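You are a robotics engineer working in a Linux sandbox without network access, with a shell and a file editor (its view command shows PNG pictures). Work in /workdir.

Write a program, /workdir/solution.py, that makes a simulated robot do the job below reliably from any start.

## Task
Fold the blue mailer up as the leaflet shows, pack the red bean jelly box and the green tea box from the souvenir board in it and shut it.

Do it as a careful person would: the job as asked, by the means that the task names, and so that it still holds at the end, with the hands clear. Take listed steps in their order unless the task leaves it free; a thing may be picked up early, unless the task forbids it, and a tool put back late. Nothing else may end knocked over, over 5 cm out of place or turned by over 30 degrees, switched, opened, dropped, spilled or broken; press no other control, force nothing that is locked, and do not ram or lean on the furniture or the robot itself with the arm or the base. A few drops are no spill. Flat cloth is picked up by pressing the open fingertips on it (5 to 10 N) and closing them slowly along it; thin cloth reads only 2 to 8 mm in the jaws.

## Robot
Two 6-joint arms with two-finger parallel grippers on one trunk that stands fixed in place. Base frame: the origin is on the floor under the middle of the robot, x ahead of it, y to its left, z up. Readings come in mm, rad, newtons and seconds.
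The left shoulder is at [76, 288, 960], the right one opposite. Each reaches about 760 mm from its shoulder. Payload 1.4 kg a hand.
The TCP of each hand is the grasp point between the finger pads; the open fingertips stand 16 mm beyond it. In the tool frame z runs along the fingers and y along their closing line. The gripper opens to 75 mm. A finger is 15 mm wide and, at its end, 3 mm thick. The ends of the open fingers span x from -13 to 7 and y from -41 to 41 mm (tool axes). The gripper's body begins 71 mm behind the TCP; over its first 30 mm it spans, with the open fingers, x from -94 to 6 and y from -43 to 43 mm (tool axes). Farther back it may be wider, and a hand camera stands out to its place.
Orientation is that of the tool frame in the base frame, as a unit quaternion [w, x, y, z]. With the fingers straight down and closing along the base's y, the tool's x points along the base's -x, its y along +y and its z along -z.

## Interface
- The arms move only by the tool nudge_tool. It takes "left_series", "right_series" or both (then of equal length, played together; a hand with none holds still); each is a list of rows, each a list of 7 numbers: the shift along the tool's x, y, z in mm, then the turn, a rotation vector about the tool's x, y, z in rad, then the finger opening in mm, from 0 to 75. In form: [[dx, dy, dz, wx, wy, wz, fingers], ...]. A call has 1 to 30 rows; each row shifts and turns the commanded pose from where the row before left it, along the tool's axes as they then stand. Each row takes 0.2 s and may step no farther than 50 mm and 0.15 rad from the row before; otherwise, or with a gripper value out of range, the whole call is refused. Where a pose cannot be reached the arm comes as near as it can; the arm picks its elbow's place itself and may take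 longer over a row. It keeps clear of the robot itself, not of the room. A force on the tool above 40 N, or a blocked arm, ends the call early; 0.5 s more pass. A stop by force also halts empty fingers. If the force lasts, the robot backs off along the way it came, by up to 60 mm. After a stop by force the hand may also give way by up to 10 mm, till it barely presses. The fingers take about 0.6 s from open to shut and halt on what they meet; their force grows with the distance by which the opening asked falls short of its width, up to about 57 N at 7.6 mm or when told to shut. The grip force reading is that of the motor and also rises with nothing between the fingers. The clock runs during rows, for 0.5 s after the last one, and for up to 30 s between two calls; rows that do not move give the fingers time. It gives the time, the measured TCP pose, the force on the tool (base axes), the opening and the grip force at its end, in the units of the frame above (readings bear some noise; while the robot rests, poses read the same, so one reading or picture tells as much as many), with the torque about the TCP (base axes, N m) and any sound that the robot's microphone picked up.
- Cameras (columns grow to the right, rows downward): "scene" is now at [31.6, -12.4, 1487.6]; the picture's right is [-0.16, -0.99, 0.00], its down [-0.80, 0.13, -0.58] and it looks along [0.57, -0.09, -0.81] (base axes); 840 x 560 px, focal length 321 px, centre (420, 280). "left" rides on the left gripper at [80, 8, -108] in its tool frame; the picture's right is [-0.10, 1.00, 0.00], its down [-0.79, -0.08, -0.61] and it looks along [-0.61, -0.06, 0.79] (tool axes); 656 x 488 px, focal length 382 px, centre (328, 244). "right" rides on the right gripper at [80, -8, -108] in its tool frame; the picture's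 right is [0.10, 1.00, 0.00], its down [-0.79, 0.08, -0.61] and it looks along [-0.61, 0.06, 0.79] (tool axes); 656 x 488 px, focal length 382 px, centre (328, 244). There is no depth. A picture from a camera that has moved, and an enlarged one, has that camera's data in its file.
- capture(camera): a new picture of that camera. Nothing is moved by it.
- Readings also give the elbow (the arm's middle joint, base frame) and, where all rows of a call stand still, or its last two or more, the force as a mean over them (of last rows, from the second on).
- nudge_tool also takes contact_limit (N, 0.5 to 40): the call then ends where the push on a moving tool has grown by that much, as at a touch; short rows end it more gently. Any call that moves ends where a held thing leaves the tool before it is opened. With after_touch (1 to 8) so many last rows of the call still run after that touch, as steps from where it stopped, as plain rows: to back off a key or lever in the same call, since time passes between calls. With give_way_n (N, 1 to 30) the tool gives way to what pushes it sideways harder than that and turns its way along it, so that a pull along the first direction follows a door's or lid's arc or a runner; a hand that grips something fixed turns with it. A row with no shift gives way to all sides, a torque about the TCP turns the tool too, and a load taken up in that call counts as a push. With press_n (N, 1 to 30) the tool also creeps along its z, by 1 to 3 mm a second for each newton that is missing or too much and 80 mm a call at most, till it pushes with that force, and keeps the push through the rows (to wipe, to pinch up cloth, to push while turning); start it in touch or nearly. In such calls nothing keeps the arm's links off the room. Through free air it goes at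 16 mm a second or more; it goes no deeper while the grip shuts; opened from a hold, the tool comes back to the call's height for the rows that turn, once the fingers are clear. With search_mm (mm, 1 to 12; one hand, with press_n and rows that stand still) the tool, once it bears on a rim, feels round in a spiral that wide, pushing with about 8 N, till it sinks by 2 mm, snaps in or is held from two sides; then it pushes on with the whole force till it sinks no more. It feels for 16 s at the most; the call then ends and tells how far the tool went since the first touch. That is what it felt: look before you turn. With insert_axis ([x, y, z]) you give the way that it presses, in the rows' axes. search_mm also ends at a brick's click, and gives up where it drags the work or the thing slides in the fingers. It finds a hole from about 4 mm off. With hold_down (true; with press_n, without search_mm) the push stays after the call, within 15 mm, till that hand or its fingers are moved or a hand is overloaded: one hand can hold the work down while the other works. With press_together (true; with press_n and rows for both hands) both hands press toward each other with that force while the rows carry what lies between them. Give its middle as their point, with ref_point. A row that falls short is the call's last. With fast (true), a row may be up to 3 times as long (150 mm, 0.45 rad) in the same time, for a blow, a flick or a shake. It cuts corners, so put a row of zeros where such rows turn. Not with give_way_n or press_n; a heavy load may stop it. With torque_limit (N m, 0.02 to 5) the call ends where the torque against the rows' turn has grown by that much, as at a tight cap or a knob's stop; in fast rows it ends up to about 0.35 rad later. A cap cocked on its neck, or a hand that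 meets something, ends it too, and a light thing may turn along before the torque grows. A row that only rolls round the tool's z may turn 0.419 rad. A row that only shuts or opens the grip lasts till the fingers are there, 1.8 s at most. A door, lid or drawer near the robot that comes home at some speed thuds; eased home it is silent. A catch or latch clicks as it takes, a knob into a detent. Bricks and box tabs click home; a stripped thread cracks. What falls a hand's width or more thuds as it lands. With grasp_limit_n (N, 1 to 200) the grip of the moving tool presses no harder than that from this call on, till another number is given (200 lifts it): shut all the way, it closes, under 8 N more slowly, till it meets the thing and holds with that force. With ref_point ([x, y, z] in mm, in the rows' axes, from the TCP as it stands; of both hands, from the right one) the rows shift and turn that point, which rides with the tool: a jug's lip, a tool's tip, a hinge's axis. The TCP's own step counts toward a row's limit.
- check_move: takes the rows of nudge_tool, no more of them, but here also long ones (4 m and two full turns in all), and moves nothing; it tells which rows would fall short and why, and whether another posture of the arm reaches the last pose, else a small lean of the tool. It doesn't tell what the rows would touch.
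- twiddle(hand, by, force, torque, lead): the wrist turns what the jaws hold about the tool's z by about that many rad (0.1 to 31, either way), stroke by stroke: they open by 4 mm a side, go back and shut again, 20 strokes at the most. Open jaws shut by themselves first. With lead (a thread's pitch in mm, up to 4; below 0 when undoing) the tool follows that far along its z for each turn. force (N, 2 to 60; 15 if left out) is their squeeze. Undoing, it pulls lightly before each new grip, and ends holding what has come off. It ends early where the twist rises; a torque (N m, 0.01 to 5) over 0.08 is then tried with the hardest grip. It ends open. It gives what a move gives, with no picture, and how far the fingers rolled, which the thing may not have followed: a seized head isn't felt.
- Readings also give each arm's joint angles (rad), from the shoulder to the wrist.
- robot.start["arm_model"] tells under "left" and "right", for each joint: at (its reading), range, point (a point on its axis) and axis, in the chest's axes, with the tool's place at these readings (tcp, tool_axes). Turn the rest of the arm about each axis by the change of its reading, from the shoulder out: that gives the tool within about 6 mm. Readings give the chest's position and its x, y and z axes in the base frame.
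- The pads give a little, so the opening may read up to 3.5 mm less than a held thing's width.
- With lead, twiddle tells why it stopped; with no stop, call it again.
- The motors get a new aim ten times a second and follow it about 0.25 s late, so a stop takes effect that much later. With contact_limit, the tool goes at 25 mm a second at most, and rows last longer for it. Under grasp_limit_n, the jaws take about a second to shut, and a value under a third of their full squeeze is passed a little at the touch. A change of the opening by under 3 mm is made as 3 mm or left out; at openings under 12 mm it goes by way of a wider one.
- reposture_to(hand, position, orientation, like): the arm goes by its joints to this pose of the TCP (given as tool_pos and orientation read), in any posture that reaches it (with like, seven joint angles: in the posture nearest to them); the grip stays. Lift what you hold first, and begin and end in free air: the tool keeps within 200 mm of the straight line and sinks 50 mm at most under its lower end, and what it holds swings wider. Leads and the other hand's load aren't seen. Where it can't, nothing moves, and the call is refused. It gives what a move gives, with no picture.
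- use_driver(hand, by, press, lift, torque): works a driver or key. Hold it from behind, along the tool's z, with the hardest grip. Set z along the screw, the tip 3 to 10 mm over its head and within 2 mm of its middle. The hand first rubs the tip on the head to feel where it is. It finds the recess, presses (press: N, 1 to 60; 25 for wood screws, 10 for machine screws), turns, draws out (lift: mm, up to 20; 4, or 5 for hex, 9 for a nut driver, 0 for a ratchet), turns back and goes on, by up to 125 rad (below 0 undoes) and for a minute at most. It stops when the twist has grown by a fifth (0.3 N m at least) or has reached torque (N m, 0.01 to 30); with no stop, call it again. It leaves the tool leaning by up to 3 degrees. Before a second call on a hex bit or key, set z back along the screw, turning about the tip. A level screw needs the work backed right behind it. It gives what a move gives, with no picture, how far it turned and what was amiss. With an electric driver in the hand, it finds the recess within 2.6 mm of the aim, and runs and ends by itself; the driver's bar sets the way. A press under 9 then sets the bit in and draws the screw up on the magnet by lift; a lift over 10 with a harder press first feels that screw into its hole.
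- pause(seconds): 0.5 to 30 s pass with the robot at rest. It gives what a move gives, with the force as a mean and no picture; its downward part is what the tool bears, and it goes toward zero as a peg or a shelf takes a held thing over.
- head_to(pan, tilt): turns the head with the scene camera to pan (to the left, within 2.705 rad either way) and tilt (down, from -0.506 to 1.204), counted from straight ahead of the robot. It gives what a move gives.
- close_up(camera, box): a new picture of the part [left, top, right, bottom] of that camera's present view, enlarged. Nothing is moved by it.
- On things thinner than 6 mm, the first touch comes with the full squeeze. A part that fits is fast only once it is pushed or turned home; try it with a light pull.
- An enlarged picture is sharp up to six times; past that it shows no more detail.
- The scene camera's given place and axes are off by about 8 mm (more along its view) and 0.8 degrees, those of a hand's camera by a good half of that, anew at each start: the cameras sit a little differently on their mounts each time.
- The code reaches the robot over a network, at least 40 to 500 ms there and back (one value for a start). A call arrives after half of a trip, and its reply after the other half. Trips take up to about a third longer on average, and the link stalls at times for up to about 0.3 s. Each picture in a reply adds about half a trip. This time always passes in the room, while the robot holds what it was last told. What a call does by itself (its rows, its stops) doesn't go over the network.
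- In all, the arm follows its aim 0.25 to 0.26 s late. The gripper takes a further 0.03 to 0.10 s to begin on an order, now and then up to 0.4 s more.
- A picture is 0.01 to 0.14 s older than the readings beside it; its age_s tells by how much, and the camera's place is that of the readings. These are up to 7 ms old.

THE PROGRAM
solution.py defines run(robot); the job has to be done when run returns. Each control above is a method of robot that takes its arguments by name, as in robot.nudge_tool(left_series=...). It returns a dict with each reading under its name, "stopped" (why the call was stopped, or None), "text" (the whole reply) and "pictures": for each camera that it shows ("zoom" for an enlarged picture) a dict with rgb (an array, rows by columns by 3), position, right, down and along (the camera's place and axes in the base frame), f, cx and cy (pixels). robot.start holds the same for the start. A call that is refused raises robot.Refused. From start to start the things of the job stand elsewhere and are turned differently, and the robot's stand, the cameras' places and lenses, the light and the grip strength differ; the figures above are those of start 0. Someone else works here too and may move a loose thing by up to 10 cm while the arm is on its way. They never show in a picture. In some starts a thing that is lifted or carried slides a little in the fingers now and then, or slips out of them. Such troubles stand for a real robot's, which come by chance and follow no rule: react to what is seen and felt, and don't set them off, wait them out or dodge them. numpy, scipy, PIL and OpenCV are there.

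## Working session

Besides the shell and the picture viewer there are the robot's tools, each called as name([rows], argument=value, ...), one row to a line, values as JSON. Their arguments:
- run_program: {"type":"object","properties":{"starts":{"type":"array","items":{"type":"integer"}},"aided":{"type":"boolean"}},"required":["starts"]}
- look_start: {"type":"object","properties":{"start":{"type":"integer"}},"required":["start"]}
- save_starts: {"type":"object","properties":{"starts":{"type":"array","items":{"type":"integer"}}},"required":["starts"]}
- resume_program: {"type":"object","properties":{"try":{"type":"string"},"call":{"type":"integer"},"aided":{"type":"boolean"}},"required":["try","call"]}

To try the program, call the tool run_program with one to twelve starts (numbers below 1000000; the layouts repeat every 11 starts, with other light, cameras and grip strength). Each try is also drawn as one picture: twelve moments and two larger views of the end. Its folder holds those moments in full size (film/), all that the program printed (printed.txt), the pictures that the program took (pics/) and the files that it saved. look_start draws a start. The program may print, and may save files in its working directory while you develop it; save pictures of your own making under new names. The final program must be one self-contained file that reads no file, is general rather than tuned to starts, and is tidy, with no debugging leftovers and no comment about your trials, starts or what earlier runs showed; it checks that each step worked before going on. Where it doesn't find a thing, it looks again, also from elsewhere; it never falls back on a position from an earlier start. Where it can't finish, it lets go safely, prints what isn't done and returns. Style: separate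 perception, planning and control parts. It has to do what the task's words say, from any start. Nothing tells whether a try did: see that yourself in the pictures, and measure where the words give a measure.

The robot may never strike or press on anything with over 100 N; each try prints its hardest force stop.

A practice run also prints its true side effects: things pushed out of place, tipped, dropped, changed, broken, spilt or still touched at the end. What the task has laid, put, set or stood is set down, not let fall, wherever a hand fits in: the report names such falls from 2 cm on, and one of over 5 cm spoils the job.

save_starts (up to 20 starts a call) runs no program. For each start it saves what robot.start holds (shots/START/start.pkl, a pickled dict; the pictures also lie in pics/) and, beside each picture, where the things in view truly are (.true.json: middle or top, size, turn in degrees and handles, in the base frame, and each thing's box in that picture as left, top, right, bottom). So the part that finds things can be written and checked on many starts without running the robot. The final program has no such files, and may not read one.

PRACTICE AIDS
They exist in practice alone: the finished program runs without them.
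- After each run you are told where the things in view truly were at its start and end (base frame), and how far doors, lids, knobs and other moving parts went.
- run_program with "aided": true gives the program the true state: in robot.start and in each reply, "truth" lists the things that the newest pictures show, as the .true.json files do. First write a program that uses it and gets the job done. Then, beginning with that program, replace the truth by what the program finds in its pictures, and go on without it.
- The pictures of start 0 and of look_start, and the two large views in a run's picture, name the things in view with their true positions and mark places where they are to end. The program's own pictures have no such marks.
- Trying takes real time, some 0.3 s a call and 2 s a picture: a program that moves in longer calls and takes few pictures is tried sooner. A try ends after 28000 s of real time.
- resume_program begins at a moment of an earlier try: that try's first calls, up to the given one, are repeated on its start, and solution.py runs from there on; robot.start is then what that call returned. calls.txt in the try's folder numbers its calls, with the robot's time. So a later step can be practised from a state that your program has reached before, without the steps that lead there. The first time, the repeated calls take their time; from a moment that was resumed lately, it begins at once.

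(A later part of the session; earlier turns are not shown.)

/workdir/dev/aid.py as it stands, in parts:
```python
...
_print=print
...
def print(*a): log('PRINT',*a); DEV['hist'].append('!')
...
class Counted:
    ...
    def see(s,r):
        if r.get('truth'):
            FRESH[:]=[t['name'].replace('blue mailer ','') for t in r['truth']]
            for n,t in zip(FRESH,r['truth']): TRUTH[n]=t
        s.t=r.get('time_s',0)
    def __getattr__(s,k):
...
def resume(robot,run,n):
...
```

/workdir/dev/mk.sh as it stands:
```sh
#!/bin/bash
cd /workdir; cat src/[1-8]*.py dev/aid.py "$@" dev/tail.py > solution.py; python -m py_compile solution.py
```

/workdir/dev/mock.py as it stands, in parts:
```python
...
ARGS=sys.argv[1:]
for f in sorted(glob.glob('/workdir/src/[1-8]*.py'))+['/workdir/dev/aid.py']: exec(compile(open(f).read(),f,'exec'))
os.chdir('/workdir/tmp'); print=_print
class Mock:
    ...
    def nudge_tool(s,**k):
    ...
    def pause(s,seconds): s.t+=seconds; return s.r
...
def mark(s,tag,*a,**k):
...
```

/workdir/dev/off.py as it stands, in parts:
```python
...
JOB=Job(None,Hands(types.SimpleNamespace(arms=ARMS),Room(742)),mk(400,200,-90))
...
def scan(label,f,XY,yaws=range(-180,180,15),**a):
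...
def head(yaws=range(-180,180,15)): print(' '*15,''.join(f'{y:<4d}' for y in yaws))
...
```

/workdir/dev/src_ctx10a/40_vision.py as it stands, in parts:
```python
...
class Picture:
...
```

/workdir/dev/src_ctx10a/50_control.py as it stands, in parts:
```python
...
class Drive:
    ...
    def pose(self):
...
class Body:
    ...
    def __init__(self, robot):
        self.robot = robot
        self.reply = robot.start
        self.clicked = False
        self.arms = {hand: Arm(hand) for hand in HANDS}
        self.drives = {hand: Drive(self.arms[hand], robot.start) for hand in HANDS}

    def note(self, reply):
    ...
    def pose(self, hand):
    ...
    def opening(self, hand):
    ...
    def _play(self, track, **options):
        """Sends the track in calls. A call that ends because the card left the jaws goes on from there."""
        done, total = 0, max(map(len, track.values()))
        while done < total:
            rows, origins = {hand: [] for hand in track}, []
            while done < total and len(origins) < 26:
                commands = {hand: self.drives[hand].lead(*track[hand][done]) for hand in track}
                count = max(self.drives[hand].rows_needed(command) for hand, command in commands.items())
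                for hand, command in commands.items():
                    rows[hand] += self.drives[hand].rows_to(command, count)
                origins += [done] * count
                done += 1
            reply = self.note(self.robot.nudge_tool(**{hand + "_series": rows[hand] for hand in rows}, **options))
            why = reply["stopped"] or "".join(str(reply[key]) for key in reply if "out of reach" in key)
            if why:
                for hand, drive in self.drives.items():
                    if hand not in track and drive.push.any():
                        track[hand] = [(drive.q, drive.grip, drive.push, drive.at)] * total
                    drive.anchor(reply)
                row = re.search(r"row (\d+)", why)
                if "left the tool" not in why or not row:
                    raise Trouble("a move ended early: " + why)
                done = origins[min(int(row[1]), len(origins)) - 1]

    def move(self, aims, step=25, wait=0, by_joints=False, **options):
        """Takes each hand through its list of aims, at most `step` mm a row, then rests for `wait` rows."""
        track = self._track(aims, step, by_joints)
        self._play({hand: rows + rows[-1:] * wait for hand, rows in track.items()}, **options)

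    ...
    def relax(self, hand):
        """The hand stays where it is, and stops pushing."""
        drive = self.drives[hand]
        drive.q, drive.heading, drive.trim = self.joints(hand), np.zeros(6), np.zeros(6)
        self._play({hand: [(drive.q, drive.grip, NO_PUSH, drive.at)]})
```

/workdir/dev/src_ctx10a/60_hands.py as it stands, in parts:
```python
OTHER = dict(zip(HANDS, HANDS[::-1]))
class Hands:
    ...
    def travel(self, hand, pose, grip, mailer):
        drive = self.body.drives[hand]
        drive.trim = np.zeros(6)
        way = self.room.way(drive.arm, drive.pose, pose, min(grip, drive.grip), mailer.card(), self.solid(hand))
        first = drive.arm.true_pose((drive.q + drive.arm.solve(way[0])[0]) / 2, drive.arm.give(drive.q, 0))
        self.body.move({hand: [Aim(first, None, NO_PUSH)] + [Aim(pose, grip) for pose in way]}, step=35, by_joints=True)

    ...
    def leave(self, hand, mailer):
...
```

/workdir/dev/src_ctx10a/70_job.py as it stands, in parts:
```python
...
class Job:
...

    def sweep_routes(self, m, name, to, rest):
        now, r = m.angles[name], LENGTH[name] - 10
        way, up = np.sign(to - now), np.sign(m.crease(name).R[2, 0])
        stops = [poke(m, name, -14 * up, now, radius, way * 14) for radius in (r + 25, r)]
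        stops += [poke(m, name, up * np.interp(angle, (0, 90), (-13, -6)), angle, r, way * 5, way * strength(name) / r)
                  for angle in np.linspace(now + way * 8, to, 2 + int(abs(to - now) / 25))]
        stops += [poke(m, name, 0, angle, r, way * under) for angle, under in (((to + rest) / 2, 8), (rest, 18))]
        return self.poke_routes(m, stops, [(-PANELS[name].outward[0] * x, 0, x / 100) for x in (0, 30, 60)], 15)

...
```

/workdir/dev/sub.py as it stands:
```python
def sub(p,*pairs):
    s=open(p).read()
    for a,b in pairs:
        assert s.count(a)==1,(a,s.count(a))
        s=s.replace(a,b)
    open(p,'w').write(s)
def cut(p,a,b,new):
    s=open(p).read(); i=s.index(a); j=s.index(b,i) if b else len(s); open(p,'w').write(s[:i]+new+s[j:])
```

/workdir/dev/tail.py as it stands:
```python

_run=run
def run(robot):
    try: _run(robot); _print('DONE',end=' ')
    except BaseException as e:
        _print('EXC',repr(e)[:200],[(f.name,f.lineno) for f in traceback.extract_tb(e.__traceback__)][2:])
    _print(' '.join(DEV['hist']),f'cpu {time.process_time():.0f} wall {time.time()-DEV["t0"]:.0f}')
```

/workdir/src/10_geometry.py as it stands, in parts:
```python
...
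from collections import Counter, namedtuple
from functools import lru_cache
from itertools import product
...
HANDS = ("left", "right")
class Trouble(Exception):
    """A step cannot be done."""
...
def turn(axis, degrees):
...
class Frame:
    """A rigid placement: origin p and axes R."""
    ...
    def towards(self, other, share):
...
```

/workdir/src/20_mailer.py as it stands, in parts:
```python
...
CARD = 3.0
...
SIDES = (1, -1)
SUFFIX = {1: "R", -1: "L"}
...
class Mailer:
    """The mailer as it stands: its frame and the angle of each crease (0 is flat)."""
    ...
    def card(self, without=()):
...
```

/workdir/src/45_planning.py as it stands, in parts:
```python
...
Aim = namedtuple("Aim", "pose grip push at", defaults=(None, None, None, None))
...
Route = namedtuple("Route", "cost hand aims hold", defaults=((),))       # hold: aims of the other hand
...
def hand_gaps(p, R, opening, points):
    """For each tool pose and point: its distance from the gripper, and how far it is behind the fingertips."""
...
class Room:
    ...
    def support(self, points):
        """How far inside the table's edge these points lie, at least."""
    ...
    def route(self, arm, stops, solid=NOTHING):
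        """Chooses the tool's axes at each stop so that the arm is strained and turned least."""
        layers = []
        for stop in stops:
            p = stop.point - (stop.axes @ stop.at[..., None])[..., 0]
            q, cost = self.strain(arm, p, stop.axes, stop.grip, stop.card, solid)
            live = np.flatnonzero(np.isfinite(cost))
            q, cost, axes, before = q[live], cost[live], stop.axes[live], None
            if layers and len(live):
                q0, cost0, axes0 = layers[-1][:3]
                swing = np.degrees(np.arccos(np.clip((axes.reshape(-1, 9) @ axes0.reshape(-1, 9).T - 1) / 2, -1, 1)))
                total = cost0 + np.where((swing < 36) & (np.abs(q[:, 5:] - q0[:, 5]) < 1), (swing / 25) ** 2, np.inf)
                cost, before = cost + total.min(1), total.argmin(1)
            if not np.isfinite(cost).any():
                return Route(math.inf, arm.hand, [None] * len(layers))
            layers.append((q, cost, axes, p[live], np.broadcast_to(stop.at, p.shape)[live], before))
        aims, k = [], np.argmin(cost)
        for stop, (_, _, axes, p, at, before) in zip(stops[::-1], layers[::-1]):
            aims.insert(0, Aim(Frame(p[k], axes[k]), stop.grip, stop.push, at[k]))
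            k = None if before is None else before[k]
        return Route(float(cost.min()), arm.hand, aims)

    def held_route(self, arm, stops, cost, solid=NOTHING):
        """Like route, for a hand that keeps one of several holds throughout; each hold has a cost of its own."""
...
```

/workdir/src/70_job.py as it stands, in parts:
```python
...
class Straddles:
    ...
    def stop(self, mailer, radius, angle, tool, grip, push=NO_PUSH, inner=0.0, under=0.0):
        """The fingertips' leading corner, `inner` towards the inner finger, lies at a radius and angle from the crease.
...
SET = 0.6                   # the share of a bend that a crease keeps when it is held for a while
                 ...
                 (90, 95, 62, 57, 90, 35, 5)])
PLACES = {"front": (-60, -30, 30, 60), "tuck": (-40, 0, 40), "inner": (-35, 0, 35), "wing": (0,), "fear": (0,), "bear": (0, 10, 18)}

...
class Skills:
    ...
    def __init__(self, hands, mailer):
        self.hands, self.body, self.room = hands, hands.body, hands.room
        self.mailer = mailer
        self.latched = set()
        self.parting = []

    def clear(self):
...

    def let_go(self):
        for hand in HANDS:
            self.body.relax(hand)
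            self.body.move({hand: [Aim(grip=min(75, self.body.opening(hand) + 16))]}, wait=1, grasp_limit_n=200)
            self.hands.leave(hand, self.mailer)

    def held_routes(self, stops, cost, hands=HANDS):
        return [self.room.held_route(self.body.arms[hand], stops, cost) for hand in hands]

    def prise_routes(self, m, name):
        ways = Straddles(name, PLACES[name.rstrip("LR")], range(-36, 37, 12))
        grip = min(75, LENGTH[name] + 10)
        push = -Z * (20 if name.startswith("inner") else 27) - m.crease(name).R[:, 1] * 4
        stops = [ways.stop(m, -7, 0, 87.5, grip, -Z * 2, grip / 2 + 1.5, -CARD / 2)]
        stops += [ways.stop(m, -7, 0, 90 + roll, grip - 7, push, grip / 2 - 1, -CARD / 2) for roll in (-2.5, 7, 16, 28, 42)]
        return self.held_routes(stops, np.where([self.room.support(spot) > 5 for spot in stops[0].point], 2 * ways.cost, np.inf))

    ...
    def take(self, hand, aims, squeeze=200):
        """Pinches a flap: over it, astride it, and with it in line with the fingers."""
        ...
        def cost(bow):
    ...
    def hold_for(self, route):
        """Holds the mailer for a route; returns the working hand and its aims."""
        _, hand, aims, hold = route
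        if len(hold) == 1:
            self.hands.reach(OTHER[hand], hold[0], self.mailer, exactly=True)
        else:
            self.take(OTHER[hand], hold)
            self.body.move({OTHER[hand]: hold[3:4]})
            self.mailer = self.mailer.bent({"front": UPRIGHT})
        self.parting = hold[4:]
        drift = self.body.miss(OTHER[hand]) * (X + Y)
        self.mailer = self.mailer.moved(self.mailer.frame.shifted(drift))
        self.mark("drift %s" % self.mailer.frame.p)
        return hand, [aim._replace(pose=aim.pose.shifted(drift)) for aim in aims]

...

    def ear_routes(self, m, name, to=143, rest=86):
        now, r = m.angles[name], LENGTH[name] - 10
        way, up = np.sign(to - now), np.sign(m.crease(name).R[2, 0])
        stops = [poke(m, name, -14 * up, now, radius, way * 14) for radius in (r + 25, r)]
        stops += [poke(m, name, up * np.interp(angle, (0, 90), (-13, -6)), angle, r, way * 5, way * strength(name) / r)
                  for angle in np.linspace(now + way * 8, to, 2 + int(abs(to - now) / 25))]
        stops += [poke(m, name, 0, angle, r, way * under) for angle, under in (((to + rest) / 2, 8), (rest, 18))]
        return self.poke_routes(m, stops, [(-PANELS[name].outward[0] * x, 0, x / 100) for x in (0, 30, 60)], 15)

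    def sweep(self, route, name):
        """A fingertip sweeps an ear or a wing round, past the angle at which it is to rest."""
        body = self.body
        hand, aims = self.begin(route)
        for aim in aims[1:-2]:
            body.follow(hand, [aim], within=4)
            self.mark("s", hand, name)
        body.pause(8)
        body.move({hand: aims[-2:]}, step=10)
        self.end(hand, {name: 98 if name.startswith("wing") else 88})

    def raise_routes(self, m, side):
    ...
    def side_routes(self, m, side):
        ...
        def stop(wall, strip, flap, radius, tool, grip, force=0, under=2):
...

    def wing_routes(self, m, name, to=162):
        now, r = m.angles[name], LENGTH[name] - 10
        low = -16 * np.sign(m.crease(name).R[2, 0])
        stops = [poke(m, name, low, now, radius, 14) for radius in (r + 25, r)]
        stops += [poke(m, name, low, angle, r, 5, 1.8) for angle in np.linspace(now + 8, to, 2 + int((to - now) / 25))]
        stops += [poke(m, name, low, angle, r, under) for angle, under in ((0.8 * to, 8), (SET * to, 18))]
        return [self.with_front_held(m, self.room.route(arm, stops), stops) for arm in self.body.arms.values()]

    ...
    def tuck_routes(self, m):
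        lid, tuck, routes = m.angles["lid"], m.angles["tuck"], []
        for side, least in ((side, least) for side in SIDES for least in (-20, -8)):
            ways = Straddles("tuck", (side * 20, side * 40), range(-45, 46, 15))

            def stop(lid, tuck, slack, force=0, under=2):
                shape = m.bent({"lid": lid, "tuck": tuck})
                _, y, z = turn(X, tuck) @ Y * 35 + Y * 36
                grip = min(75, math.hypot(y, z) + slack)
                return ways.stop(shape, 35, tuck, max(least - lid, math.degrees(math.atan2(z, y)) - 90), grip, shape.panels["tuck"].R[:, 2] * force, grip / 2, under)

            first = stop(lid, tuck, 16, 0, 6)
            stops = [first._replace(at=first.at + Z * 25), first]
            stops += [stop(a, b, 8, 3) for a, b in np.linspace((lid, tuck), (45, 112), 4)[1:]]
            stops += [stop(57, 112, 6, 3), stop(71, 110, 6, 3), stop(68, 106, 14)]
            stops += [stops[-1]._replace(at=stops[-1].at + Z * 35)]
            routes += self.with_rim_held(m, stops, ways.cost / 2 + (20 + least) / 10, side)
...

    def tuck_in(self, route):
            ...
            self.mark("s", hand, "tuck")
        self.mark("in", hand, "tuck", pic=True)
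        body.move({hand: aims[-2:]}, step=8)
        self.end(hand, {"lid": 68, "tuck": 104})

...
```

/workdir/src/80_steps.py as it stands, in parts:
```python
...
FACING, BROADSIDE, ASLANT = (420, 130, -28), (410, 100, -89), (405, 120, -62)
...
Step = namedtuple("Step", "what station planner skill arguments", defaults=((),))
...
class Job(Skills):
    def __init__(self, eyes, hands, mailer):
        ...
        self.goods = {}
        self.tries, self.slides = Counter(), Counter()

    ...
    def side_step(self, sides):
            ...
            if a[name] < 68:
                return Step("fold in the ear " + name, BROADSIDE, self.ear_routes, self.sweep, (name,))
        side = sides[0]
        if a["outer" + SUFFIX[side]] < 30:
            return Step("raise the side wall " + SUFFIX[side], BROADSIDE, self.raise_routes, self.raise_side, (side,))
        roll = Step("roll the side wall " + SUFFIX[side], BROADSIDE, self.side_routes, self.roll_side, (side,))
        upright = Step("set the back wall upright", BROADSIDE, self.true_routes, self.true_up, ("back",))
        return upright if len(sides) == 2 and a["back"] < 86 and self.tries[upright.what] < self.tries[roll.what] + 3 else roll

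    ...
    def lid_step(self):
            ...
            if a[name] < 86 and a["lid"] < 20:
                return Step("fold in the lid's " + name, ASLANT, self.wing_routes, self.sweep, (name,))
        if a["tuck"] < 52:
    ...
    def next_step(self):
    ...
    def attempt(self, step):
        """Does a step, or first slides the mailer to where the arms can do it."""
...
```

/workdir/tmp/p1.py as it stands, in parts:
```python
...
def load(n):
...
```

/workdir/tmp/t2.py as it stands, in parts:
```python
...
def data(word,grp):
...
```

View /workdir/tmp/m.png

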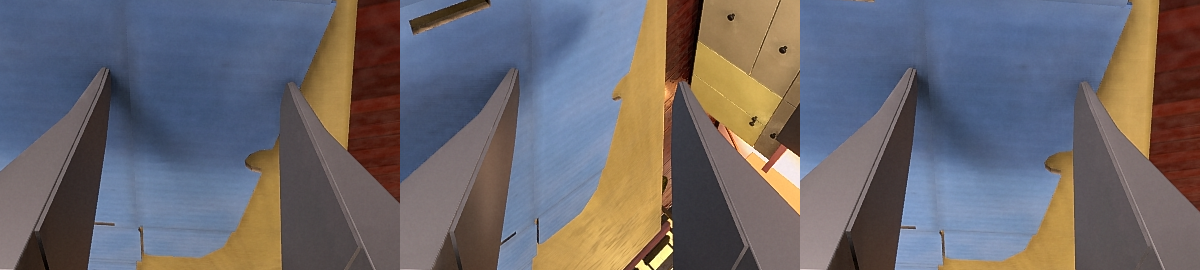

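```bash
cd /workdir && ls runs/081_start7/ck_*; cat > dev/e41.py <<'E'
Job.look=aided_look; DEV['marks']=False
def run(robot):
    job=resume(robot,'081_start7',109); b=job.body
    def rep(t): _print(t,{h:np.array(b.reply[h+'_tool_pos']) for h in HANDS},b.reply['right_force'])
    try: job.attempt(job.next_step())
    except Trouble as e:
        _print([l for l in b.reply['text'].split('\n') if 'row' in l or 'command' in l],[k for k in b.reply if not k.startswith(('left','right'))]); rep('stop')
        b.pause(1); rep('pause')
        b.note(b.robot.nudge_tool(right_series=[[0,0,0,0,0,0,0]])); rep('zero')
        for h in HANDS:
            try: b.note(b.robot.reposture_to(hand=h,position=b.reply[h+'_tool_pos'],orientation=b.reply[h+'_orientation'],like=b.reply[h+'_joint angles'])); rep('repost')
            except robot.Refused as e: _print('REF',e)
E
dev/mk.sh dev/e41.py
```

```text
runs/081_start7/ck_109.pkl
runs/081_start7/ck_54.pkl
runs/081_start7/ck_66.pkl
runs/081_start7/ck_84.pkl
runs/081_start7/ck_96.pkl
```

resume_program(try="081_start7", call=109, aided=true)

```text
start 7: the program ran to its end; ended at 207 s after 15 calls; force stops 0; side effects: parcel is still touched; parcel flap is still touched; picture: runs/082_start7/film.png
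truly, at the start (base frame, mm): blue mailer middle [492.0, 359.0, 741.0], turned -77.0 degrees; red bean jelly box middle [403.0, -84.0, 757.0], turned -112.0 degrees; blue mailer inside top [496.0, 360.0, 743.0], turned -77.0 degrees; green tea box middle [490.0, -119.0, 756.0], turned -112.0 degrees; blue mailer right front ear middle [433.0, 227.0, 741.0], turned to -0.0 degrees (shut 90.0, open 0.0); blue mailer front wall middle [405.0, 339.0, 741.0], turned to 0.0 degrees (shut 90.0, open 0.0); blue mailer right outer wall middle [521.0, 237.0, 741.0], turned to -0.0 degrees (shut 90.0, open 0.0); blue mailer left front ear middle [380.0, 451.0, 741.0], turned to -0.0 degrees (shut 90.0, open 0.0); blue mailer right wall top middle [529.0, 202.0, 741.0], turned to 0.0 degrees (shut 90.0, open 0.0); blue mailer right inner wall middle [538.0, 168.0, 741.0], turned to 0.0 degrees (shut 90.0, open 0.0); souvenir board middle [449.0, -102.0, 745.0], turned -112.0 degrees; blue mailer left outer wall middle [463.0, 482.0, 741.0], turned to -0.0 degrees (shut 90.0, open 0.0); blue mailer right back ear middle [604.0, 268.0, 741.0], turned to 0.0 degrees (shut 90.0, open 0.0); blue mailer back wall middle [578.0, 380.0, 741.0], turned to -0.0 degrees (shut 90.0, open 0.0); blue mailer left wall top middle [454.0, 517.0, 741.0], turned to 0.0 degrees (shut 90.0, open 0.0); blue mailer left inner wall middle [446.0, 551.0, 741.0], turned to 0.0 degrees (shut 90.0, open 0.0)
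truly, at the end (base frame, mm): blue mailer middle [449.0, 167.0, 741.0], turned -24.0 degrees; red bean jelly box middle [403.0, -84.0, 757.0], turned -112.0 degrees; blue mailer inside top [451.0, 171.0, 743.0], turned -24.0 degrees; green tea box middle [490.0, -119.0, 756.0], turned -112.0 degrees; blue mailer tuck flap middle [417.0, 97.0, 895.0], turned to -6.6 degrees (shut 90.0, open 0.0); blue mailer right front ear middle [519.0, 42.0, 751.0], turned to -0.0 degrees (shut 90.0, open 0.0); blue mailer front wall middle [413.0, 88.0, 752.0], turned to 18.4 degrees (shut 90.0, open 0.0); blue mailer right outer wall middle [564.0, 116.0, 742.0], turned to 0.3 degrees (shut 90.0, open 0.0); blue mailer right lid wing middle [537.0, 104.0, 832.0], turned to 0.0 degrees (shut 90.0, open 0.0); blue mailer lid middle [440.0, 147.0, 832.0], turned to 5.2 degrees (shut 90.0, open 0.0); blue mailer right back ear middle [569.0, 154.0, 766.0], turned to 0.1 degrees (shut 90.0, open 0.0); blue mailer back wall middle [464.0, 200.0, 767.0], turned to 128.6 degrees (shut 90.0, open 0.0); blue mailer right wall top middle [597.0, 101.0, 742.0], turned to -0.0 degrees (shut 90.0, open 0.0); blue mailer right inner wall middle [629.0, 87.0, 742.0], turned to -0.0 degrees (shut 90.0, open 0.0); blue mailer left lid wing middle [343.0, 190.0, 832.0], turned to 0.1 degrees (shut 90.0, open 0.0); blue mailer left front ear middle [315.0, 138.0, 765.0], turned to 35.5 degrees (shut 90.0, open 0.0)
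truly, parts that move: blue mailer right front ear turns from 90 (shut) to 0 (open) degrees: -0 at the start, -0 to -0 on the way, -0 at the end; blue mailer front wall turns from 90 (shut) to 0 (open) degrees: 0 at the start, -1.1 to 46.6 on the way, 18.4 at the end; blue mailer right outer wall turns from 90 (shut) to 0 (open) degrees: -0 at the start, -0 to 1.7 on the way, 0.3 at the end; blue mailer left front ear turns from 90 (shut) to 0 (open) degrees: -0 at the start, -0 to 85.2 on the way, 35.5 at the end; blue mailer right wall top turns from 90 (shut) to 0 (open) degrees: 0 at the start, 0 to 0 on the way, -0 at the end; blue mailer right inner wall turns from 90 (shut) to 0 (open) degrees: 0 at the start, 0 to 0 on the way, -0 at the end; blue mailer left outer wall turns from 90 (shut) to 0 (open) degrees: -0 at the start, -0 to 0.1 on the way, 0 at the end; blue mailer right back ear turns from 90 (shut) to 0 (open) degrees: 0 at the start, 0 to 0.1 on the way, 0.1 at the end
['left hand out of reach, approached as far as the arm can: row 24 (row 24: the arm would meet the other arm; short by 3.0 mm and 0.0 rad)'] ['stopped', 'text', 'time_s', 'chest position', 'chest axes', 'head pan, tilt', 'truth', 'pictures']
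stop {'left': array([400.8,  78.2, 914.1]), 'right': array([470.7, 106.4, 763. ])} [-1.8, -3.5, 13.7]
pause {'left': array([400.7,  78.1, 914. ]), 'right': array([470.7, 106.4, 763. ])} [-1.0, -3.1, 13.1]
zero {'left': array([400.7,  78.1, 914. ]), 'right': array([470.7, 106.4, 763. ])} [-0.6, -3.4, 13.3]
repost {'left': array([401.5,  80.3, 915.3]), 'right': array([470.7, 106.4, 763. ])} [-1.5, -3.7, 12.9]
repost {'left': array([401.5,  80.3, 915.2]), 'right': array([473.8, 107.1, 769.6])} [-2.9, -2.4, 2.7]
DONE lift-lid cpu 4 wall 226
```

```bash
cd /workdir && f(){ sed -E 's/ t=0//; s/#[0-9]+ //; s/\s+/ /g' | cut -c1-130; }; for s in 1 6; do echo == $s; grep -A40 -m1 'STEP tuck the' runs/081_start$s/log.txt | grep -v '^  s ' | head -7 | f; done; echo == 8; grep -A40 -m1 'STEP pack' runs/081_start8/log.txt | grep -vE 'above|carried|drift|^  s |taken' | head -30 | f; echo == 6; grep -A40 -m1 'ear bearR' runs/081_start6/log.txt | grep -E 'LOOK|STEP' | f; grep -A7 'set the back' runs/081_start6/log.txt | grep -E 'LOOK|held'| f
```

```text
== 1
STEP tuck the lid in: left 3.1 3.1 #762
 drift [416.4 120.4 748.7]
 in [ 27 -32 83] g46/1 
LOOK lid=37 tuck=66 x=417
STEP tuck the lid in: left 1.4 1.4 #801
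 drift [419. 120.2 748.7]
 in [ 25 -30 82] g46/0 
== 6
STEP tuck the lid in: left 2.0 2.0 #829
 drift [415.9 122.9 749.2]
 in [ 25 -30 83] g46/4 
LOOK gw=-157 gx=402 gy=158 lid=37 rw=-171 rx=434 ry=95 tuck=68 x=415 y=132 yaw=-67
STEP tuck the lid in: left 1.1 1.1 #869
 drift [418.5 136.5 749.2]
 in [ 24 -29 81] g45/0 
== 8
STEP pack the red bean jelly box: left 3.7 3.7 #595
 gripped [348 18 17] g37/6 
 STOP 604 stopped in row 6 (left hand): the held thing left the tool; the commanded pose is now the 
 over [-28 9 45] g0/10 
 down [-29 3 8] g0/10 
 off [-30 9 97] g45/0 x=453 y=187
LOOK 
STEP pack the red bean jelly box: left 3.7 3.7 #621
 gripped [334 10 16] g37/6 rx=441
 over [-29 6 43] g36/5 rx=458 rz=783
 down [-28 8 17] g36/6 rt=4 rx=460 rz=757
 off [-27 13 100] g45/0 rt=0
LOOK 
STEP pack the green tea box: right 20.8 20.8 #651
 SLIDE [450. 145.] -69
 there [123 -45 45] g2/50 rw=19 rx=435 ry=167 x=442 y=142 yaw=-69
LOOK 
STEP pack the green tea box: right 3.5 3.5 #671
 gripped [324 -19 14] g38/7 
 STOP 685 stopped in row 6 (right hand): the held thing left the tool; the commanded pose is now the
 over [28 -4 41] g0/28 
 down [29 -6 5] g0/28 
 off [30 -1 87] g48/0 
LOOK 
STEP pack the green tea box: right 3.5 3.5 #704
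 gripped [283 -55 12] g38/5 
 over [30 -2 42] g38/4 gy=118 gz=790
 down [31 -5 6] g38/4 gt=0 gy=115 gz=755
 off [30 -1 91] g48/0 
LOOK 
== 6
STEP fold in the ear bearR: right 1.5 1.5 #260
LOOK bearR=60
STEP set the back wall upright: right 0.2 0.2 #296
LOOK back=86 lid=1
STEP fold in the ear bearR: right -0.2 -0.2 #322
LOOK bearR=86
STEP fold in the ear fearL: left -0.0 -0.0 #353
LOOK fearL=89 front=73
STEP fold in the ear fearR: right 0.3 0.3 #388
 held [ 65 59 100] g0/35 
LOOK back=86 lid=1
 held [66 60 50] g0/39 
LOOK back=86 bearL=87 x=393
 held [66 60 56] g0/39 
LOOK back=86 bearL=87 x=395
```

```bash
cd /workdir && python - <<'E'
import pickle,glob,re,math,numpy as np,collections
R=collections.defaultdict(list)
for s in range(10):
    d=f'runs/081_start{s}'; L=[pickle.load(open(f,'rb')) for f in sorted(glob.glob(d+'/look_*.pkl'))]
    for a,b in zip(L,L[1:]):
        k=b['last'][0]; p,Rm,A=b['true']; gp,gR,G=b['guess']
        dy=math.degrees(math.atan2(*(Rm@gR.T)[1::-1,0])); dp=(p-gp)[:2]
        if k=='~': R[k].append(f'{dp[0]:.0f},{dp[1]:.0f},{dy:.0f}')
        else:
            ch=[n for n in A if abs(G[n]-a['true'][2][n])>6 and n!='front' or n=='front' and 'front' in k or (k=='fold-the' and G[n]!=a['true'][2][n])]
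            R[re.sub('[LR]$','',k)+(ch[0] if k=='fold-the' else '')].append('/'.join(f'{A[n]:.0f}' for n in ch)+(f'(m{np.linalg.norm(dp):.0f})' if np.linalg.norm(dp)>5 else ''))
for k,v in R.items():
    if not k.startswith(('rais-f','rais-t','!')): print(k,' '.join(v))
E
```

```text
~ 17,28,-2 0,5,0 1,-0,0 9,25,1 1,3,2 2,-1,0 -1,5,1 -2,0,1 -1,-2,-1 21,20,-2 -1,-2,-1 9,9,0 14,30,1 5,2,1 7,11,0 5,-3,-0 0,2,0 22,-5,2 16,-3,2 0,5,1 3,-4,0 1,-3,-1 -2,1,0 -2,-1,0 5,15,3 1,13,1 2,5,0 -1,0,1 -5,8,0
lift-lid 63/-1(m8) 65/7(m8) 65/5(m6) 62/3(m9) 65/5(m5) 65/4(m8) 71/12 63/1(m15)
fold-thefront 80(m29) 78(m25) 82(m21) 80(m8) 78(m29) 76(m34) 79(m28) 76(m32)
fold-theback 92 86(m6) 90 87 88 85(m9) 89 86
fold-bear 19(m6) 84(m5) 82 89 87 84 88 91(m6) 87 85 91 87 60 86 85 86 84(m8) 25(m8) 85
fold-fear 91 89 91 90 88 90 87 89 92 91 89 87 90 89 91(m6) 93
rais- 49(m8) 50 49 50 50 49(m9) 49(m8) 50 49 50(m9) 50 50 50 33
set-back 92 87(m5) 90 88 89 86 86  90 87
roll- 90/80/99(m8) 90/81/98 90/81/98 90/81/98 90/80/99 90/81/98 90/80/99(m14) 90/81/98 90/81/98 90/80/100 90/80/99(m8)
pack-red    (m12) (m12) 
pack-green      
fold-wing 101(m6) 98 98 101 98 99 100 101 99 99
bend-tuck 2/64(m6) 3/65 3/65 3/67 3/66
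tuck-lid 37/66 67/103 33/65(m5) 66/103 64/105 37/68(m14) 70/102 64/104(m6)
shut-lid 91/88 91/88 91/88 91/88 91/88
```

```bash
cd /workdir && python - <<'E'
exec(open('dev/sub.py').read())
sub('dev/aid.py',("s.t=r.get('time_s',0)","s.t=r.get('time_s',s.__dict__.get('t',0))"))
cut('src/50_control.py','            why = reply["stopped"] or','    def move(','''            if reply["stopped"]:
                for hand, drive in self.drives.items():
                    if hand not in track and drive.push.any():
                        track[hand] = [(drive.q, drive.grip, drive.push, drive.at)] * total
                    drive.anchor(reply)
                row = re.search(r"row (\\d+)", reply["stopped"])
                if "left the tool" not in reply["stopped"] or not row:
                    self.adrift.update(HANDS)
                    raise Trouble("a move ended early: " + reply["stopped"])
                done = origins[min(int(row[1]), len(origins)) - 1]
            for key in (key for key in reply if "out of reach" in key):
                self.adrift.update(hand for hand in HANDS if hand in key)
                if max(map(float, re.findall(r"short by ([\\d.]+) mm", str(reply[key]))), default=math.inf) > 12:
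                    raise Trouble("%s: %s" % (key, reply[key]))

    def anchor(self, hand):
        """After a move that fell short, sets the robot's command to where the hand is, so that it is known again."""
        if hand in self.adrift:
            self.adrift.remove(hand)
            position, orientation, joints = (self.reply[hand + key] for key in ("_tool_pos", "_orientation", "_joint angles"))
            with suppress(self.robot.Refused):
                before = self.reply
                self.note(self.robot.reposture_to(hand=hand, position=position, orientation=orientation, like=joints))
                self.drives[hand].anchor(before)

''')
sub('src/50_control.py',('''        self.clicked = False
''','''        self.clicked = False
        self.adrift = set()
'''),('''stops pushing."""
''','''stops pushing."""
        self.anchor(hand)
'''))
sub('src/10_geometry.py',('from functools','from contextlib import suppress\nfrom functools'))
sub('src/60_hands.py',('''        drive = self.body.drives[hand]
        drive.trim''','''        self.body.anchor(hand)
        drive = self.body.drives[hand]
        drive.trim'''))
sub('src/45_planning.py',('''                total = cost0 + np.where((swing < 36) & (np.abs(q[:, 5:] - q0[:, 5]) < 1), (swing / 25) ** 2, np.inf)
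''','''                near = (swing < 30) & (axes[..., 2] @ axes0[..., 2].T > 0.955) & (np.abs(q[:, 5:] - q0[:, 5]) < 1)
                total = cost0 + np.where(near, (swing / 25) ** 2, np.inf)
'''),('''        return Route(float(cost.min()), arm.hand, aims)

    def held''','''        between = [(a.pose.towards(b.pose, 0.5), stop) for a, b, stop in zip(aims, aims[1:], stops[1:])]
        return Route(float(cost.min()) + sum(self.brush(pose, stop) for pose, stop in between), arm.hand, aims)

    @staticmethod
    def brush(pose, stop):
        """A cost for the card's touching the gripper well behind the fingertips."""
        gap, back = hand_gaps(pose.p[None], pose.R[None], stop.grip, stop.card.points)
        return float(np.max(3 - gap[back > 55], initial=0)) ** 2

    def held'''))
sub('src/70_job.py',('''    def let_go(self):
        for hand in HANDS:
            self.body.relax(hand)
            self.body.move({hand: [Aim(grip=min(75, self.body.opening(hand) + 16))]}, wait=1, grasp_limit_n=200)
            self.hands.leave(hand, self.mailer)
''','''    def let_go(self):
        """Frees both hands from their work: first the one that does not hold the mailer down."""
        body = self.body
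        for hand in sorted(HANDS, key=lambda hand: hand == self.holder):
            with suppress(Trouble):
                body.relax(hand)
                body.move({hand: [Aim(grip=min(75, body.opening(hand) + 16 * (body.opening(hand) > 1)))]}, wait=2, grasp_limit_n=200)
                self.hands.leave(hand, self.mailer)
'''),('''        self.parting = []
''','''        self.tries = Counter()
        self.holder, self.parting = None, []
'''),('''        _, hand, aims, hold = route
''','''        _, hand, aims, hold = route
        self.holder = OTHER[hand]
'''),
('''        stops = [ways.stop(m, -7, 0, 87.5, grip, -Z * 2, grip / 2 + 1.5, -CARD / 2)]''','''        tried = self.tries["raise the flap " + name]
        dip = (-3.2, -4.7, -2.5, -6)[tried % 4]
        stops = [ways.stop(m, -7, 0, 90 + dip, grip, -Z * 2, grip / 2 + 1.5, -CARD / 2)]'''),('(-2.5, 7, 16, 28, 42)','(dip, 7, 16, 28, 42)'),
('''        return self.held_routes(stops, np.where([self.room.support(spot) > 5 for spot in stops[0].point], 2 * ways.cost, np.inf))''',
'''        cost = 2 * ways.cost + (tried > 1) * 4 * (ways.along != np.take(np.unique(ways.along), tried, mode="wrap"))
        return self.held_routes(stops, np.where([self.room.support(spot) > 5 for spot in stops[0].point], cost, np.inf))'''),
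('''-Z * (20 if name.startswith("inner") else 27) -''','-Z * 27 -'),(''' "inner": (-35, 0, 35),''',''),(''', "bear": (0, 10, 18)''',''),
('''    def sweep(self, route, name):''','''    def sweep(self, route, name, _, rest):'''),('98 if name.startswith("wing") else 88','rest'),('def ear_routes(self, m, name, to=143, rest=86)','def sweep_routes(self, m, name, to, rest)'),
('def wing_routes(self, m, name, to=162)','def wing_routes(self, m, name, to, rest)'),('(SET * to, 18)','(rest, 18)'),
('''            def stop(lid, tuck, slack, force=0, under=2):''','''            def stop(lid, tuck, slack, force=0, under=2, radius=35):'''),('turn(X, tuck) @ Y * 35 + Y * 36','turn(X, tuck) @ Y * radius + Y * 36'),
('ways.stop(shape, 35, tuck, max(least','ways.stop(shape, radius, tuck, max(least'),('stop(71, 110, 6, 3), stop(68, 106, 14)]','stop(68, 110, 6, 3), stop(74, 108, 6, 3, radius=30), stop(71, 104, 14, radius=30)]'),
('''        self.mark("in", hand, "tuck", pic=True)
''','''        self.mark("in", hand, "tuck", pic=True)
        body.pause(5)
'''))
sub('src/80_steps.py',('self.tries, self.slides = Counter(), Counter()','self.slides = Counter()'),('self.ear_routes, self.sweep, (name,))','self.sweep_routes, self.sweep, (name, 143, 87))'),
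('self.wing_routes, self.sweep, (name,))','self.wing_routes, self.sweep, (name, 162, 98))'),
('''        side = sides[0]
''','''        side = sides[0]
        wing = "wing" + SUFFIX[side]
        if a[wing] > 24:
            return Step("bend back the lid's " + wing, BROADSIDE, self.sweep_routes, self.sweep, (wing, -25, 12))
'''))
E
cat > tmp/s5.py <<'E'
import sys
exec(open('/workdir/dev/off.py').read())
yaws=range(-130,-19,10); XY=[(390,250),(410,120),(450,110)]
head(yaws); A=dict(front=78,back=85); E=dict(fearL=88,fearR=88,bearL=88,bearR=88)
if sys.argv[1]=='a':
    for n in('bearL','bearR'): scan(n,lambda m:JOB.sweep_routes(m,n,143,87),XY,yaws,**A)
    for n in('wingL','wingR'): scan('u'+n,lambda m:JOB.sweep_routes(m,n,-25,12),XY[:2],yaws,**A,**E,**{n:65})
    scan('back',JOB.back_routes,XY,yaws,front=78,back=62)
else:
    for s in SIDES: scan('raise',lambda m:JOB.raise_routes(m,s),XY,yaws,**A,**E)
    for n in('wingL','wingR'): scan(n,lambda m:JOB.wing_routes(m,n,162,98),XY[:2],yaws,front=90,back=90,**E,outerL=90,outerR=90,topL=83,topR=83,innerL=97,innerR=97)
    for w in (10,24,35): scan('roll%d'%w,lambda m:JOB.side_routes(m,-1),XY[1:2],yaws,front=80,back=88,**E,outerL=50,wingL=w)
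E
export OMP_NUM_THREADS=1; python tmp/s5.py a > tmp/a.txt & python tmp/s5.py b > tmp/b.txt; wait; paste tmp/a.txt tmp/b.txt
```

```text
                -130-120-110-100-90 -80 -70 -60 -50 -40 -30 -20 	                -130-120-110-100-90 -80 -70 -60 -50 -40 -30 -20 
bearL  390,250   .   .  l6  l2  l0  l1  l0  l1  l1  l17  .   .  	raise  390,250   .   .   .  r3  r1  r2  r3  r3  r3  r3   .   .  
bearL  410,120   .  l2  l1  l1  l0  l1  l0  l1  l3  l8   .   .  	raise  410,120   .   .  r14 r3  r2  r2  r3  r3  r3  r3   .   .  
bearL  450,110   .   .  l5  l1  l0  l1  l0  l0  l1  l1  l13  .  	raise  450,110   .  r21 r4  r2  r2  r2  r3  r2  r4  r3   .   .  
bearR  390,250  r3  r2  r1  r1  r0  r1   .   .   .   .   .   .  	raise  390,250   .  l5  l5  l4  l5   .   .   .   .   .   .   .  
bearR  410,120  r1  r1  r1  r1  r0  r0  r3   .   .   .   .   .  	raise  410,120  l5  l3  l4  l3  l3  l3   .   .   .   .   .   .  
bearR  450,110  r1  r1  r0  r1  r0  r0  r3   .   .   .   .   .  	raise  450,110   .  l3  l4  l3  l3  l3  l2  l14  .   .   .   .  
uwingL 390,250  l-0 l-0 l6   .  l-0 l1  l-0 l-0 l20  .   .   .  	wingL  390,250   .   .  l8  l9  l5  l3  l3  l3   .   .   .   .  
uwingL 410,120  l-0 l6  l6  l210l-0 l210l25 l-0 l100l49 l-0 l156	wingL  410,120   .  l5  l3  l3  l2  l2  l3  l2  l2  l2  l12  .  
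uwingR 390,250  r1  r133r0  r0  r-0 r-0 r-0 r-0 r-0 r-0 r9   .  	wingR  390,250  r3  r2  r2  r1  r1  r1  r1  r2  r2   .   .   .  
uwingR 410,120  r57 r132r-0 r-0 r-0 r-0 r-0 r-0  .  l27 r7  l156	wingR  410,120  r2  r2  r1  r1  r1  r2  r2  r3  r4   .   .   .  
back   390,250  r5  r6  r6  r82  .   .   .   .  l8  l7  l5  l5  	roll10 410,120   .  l23 l5  l5  l5  l5  l6   .   .   .   .   .  
back   410,120  r3  r4  r6  r8  r12  .  l12 l6  l5  l4  l4  l4  	roll24 410,120   .  l24 l6  l6  l6  l6  l6   .   .   .   .   .  
back   450,110  r4  r6  r5  r18  .   .   .  l7  l5  l5  l5  l4  	roll35 410,120   .   .   .   .   .   .   .   .   .   .   .   .  
```

```bash
cd /workdir && cat > dev/data.py <<'E'
exec(open('/workdir/dev/off.py').read())
import json,os,sys
def load(f):
    d=pickle.load(open(f,'rb')); c=d['pic']; D=os.path.dirname(f); kind='scene' if 'wide_' in f else d.get('cam','zoom')
    C=[]
    for j in glob.glob(f'{D}/pics/*_{kind}.json'):
        J=json.load(open(j)); k=int(os.path.basename(j).split('_')[0])
        if abs(J['f']-c['f'])<.01 and abs(J['cx']-.5-c['centre'][0])<.01 and abs(J['cy']-.5-c['centre'][1])<.01: C.append((abs(k-d['n']),j))
    d['off']=min(C)[0]; d['raw']=cv2.imread(min(C)[1][:-4]+'png')[...,::-1].copy()
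    p=Picture(dict(rgb=d['raw'],right=c['R'][:,0],down=c['R'][:,1],along=c['R'][:,2],position=c['p'],f=c['f'],cx=c['centre'][0]+.5,cy=c['centre'][1]+.5)); p.hidden=cv2.imdecode(c['hidden'],0)
    d['p']=p; d['file']=f
    for k in('true','guess','seen'):
        if d.get(k): d[k]=Mailer(Frame(d[k][0],d[k][1]),d[k][2])
    return d
def files(run='081',kind='look'): return sorted(glob.glob(f'/workdir/runs/{run}*/{kind}_*.pkl'))
def tile(ims,cols,w=500):
    ims=[cv2.resize(np.ascontiguousarray(i),(w,w*i.shape[0]//i.shape[1]),interpolation=cv2.INTER_AREA) for i in ims]; h=max(i.shape[0] for i in ims)
    ims=[np.pad(i,((0,h-i.shape[0]),(0,0),(0,0))) for i in ims]; ims+=[ims[0]*0]*(-len(ims)%cols)
    cv2.imwrite('/workdir/tmp/m.png',np.vstack([np.hstack(ims[i:i+cols]) for i in range(0,len(ims),cols)])[...,::-1])
E
cat > tmp/v1.py <<'E'
exec(open('/workdir/dev/data.py').read())
F=files(); print(len(F))
D=[load(files('081_start%d'%s)[k]) for s,k in ((0,1),(1,6),(2,13),(5,12),(6,19),(8,-3),(1,-2),(2,-1),(9,-1))]
print([(d['off'],d['last']) for d in D]); tile([d['raw'] for d in D],3,520)
E
python tmp/v1.py; ls runs/081_start5/pics | grep png | sed -n '1,6p;300,303p' | tr '\n' ' '; grep -c . runs/081_start5/calls.txt; ls runs/081_start5/pics | tail -2
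```

```text
213
[(20, ['rais-front']), (33, ['fold-the']), (46, ['fold-fearL']), (50, ['rais-L']), (54, ['roll-R']), (55, ['bend-tuck']), (58, ['tuck-lid']), (59, ['shut-lid']), (35, ['!'])]
000_left.png 000_right.png 000_scene.png 004_scene.png 005_zoom.png 006_zoom.png 805
864_zoom.json
864_zoom.png
```

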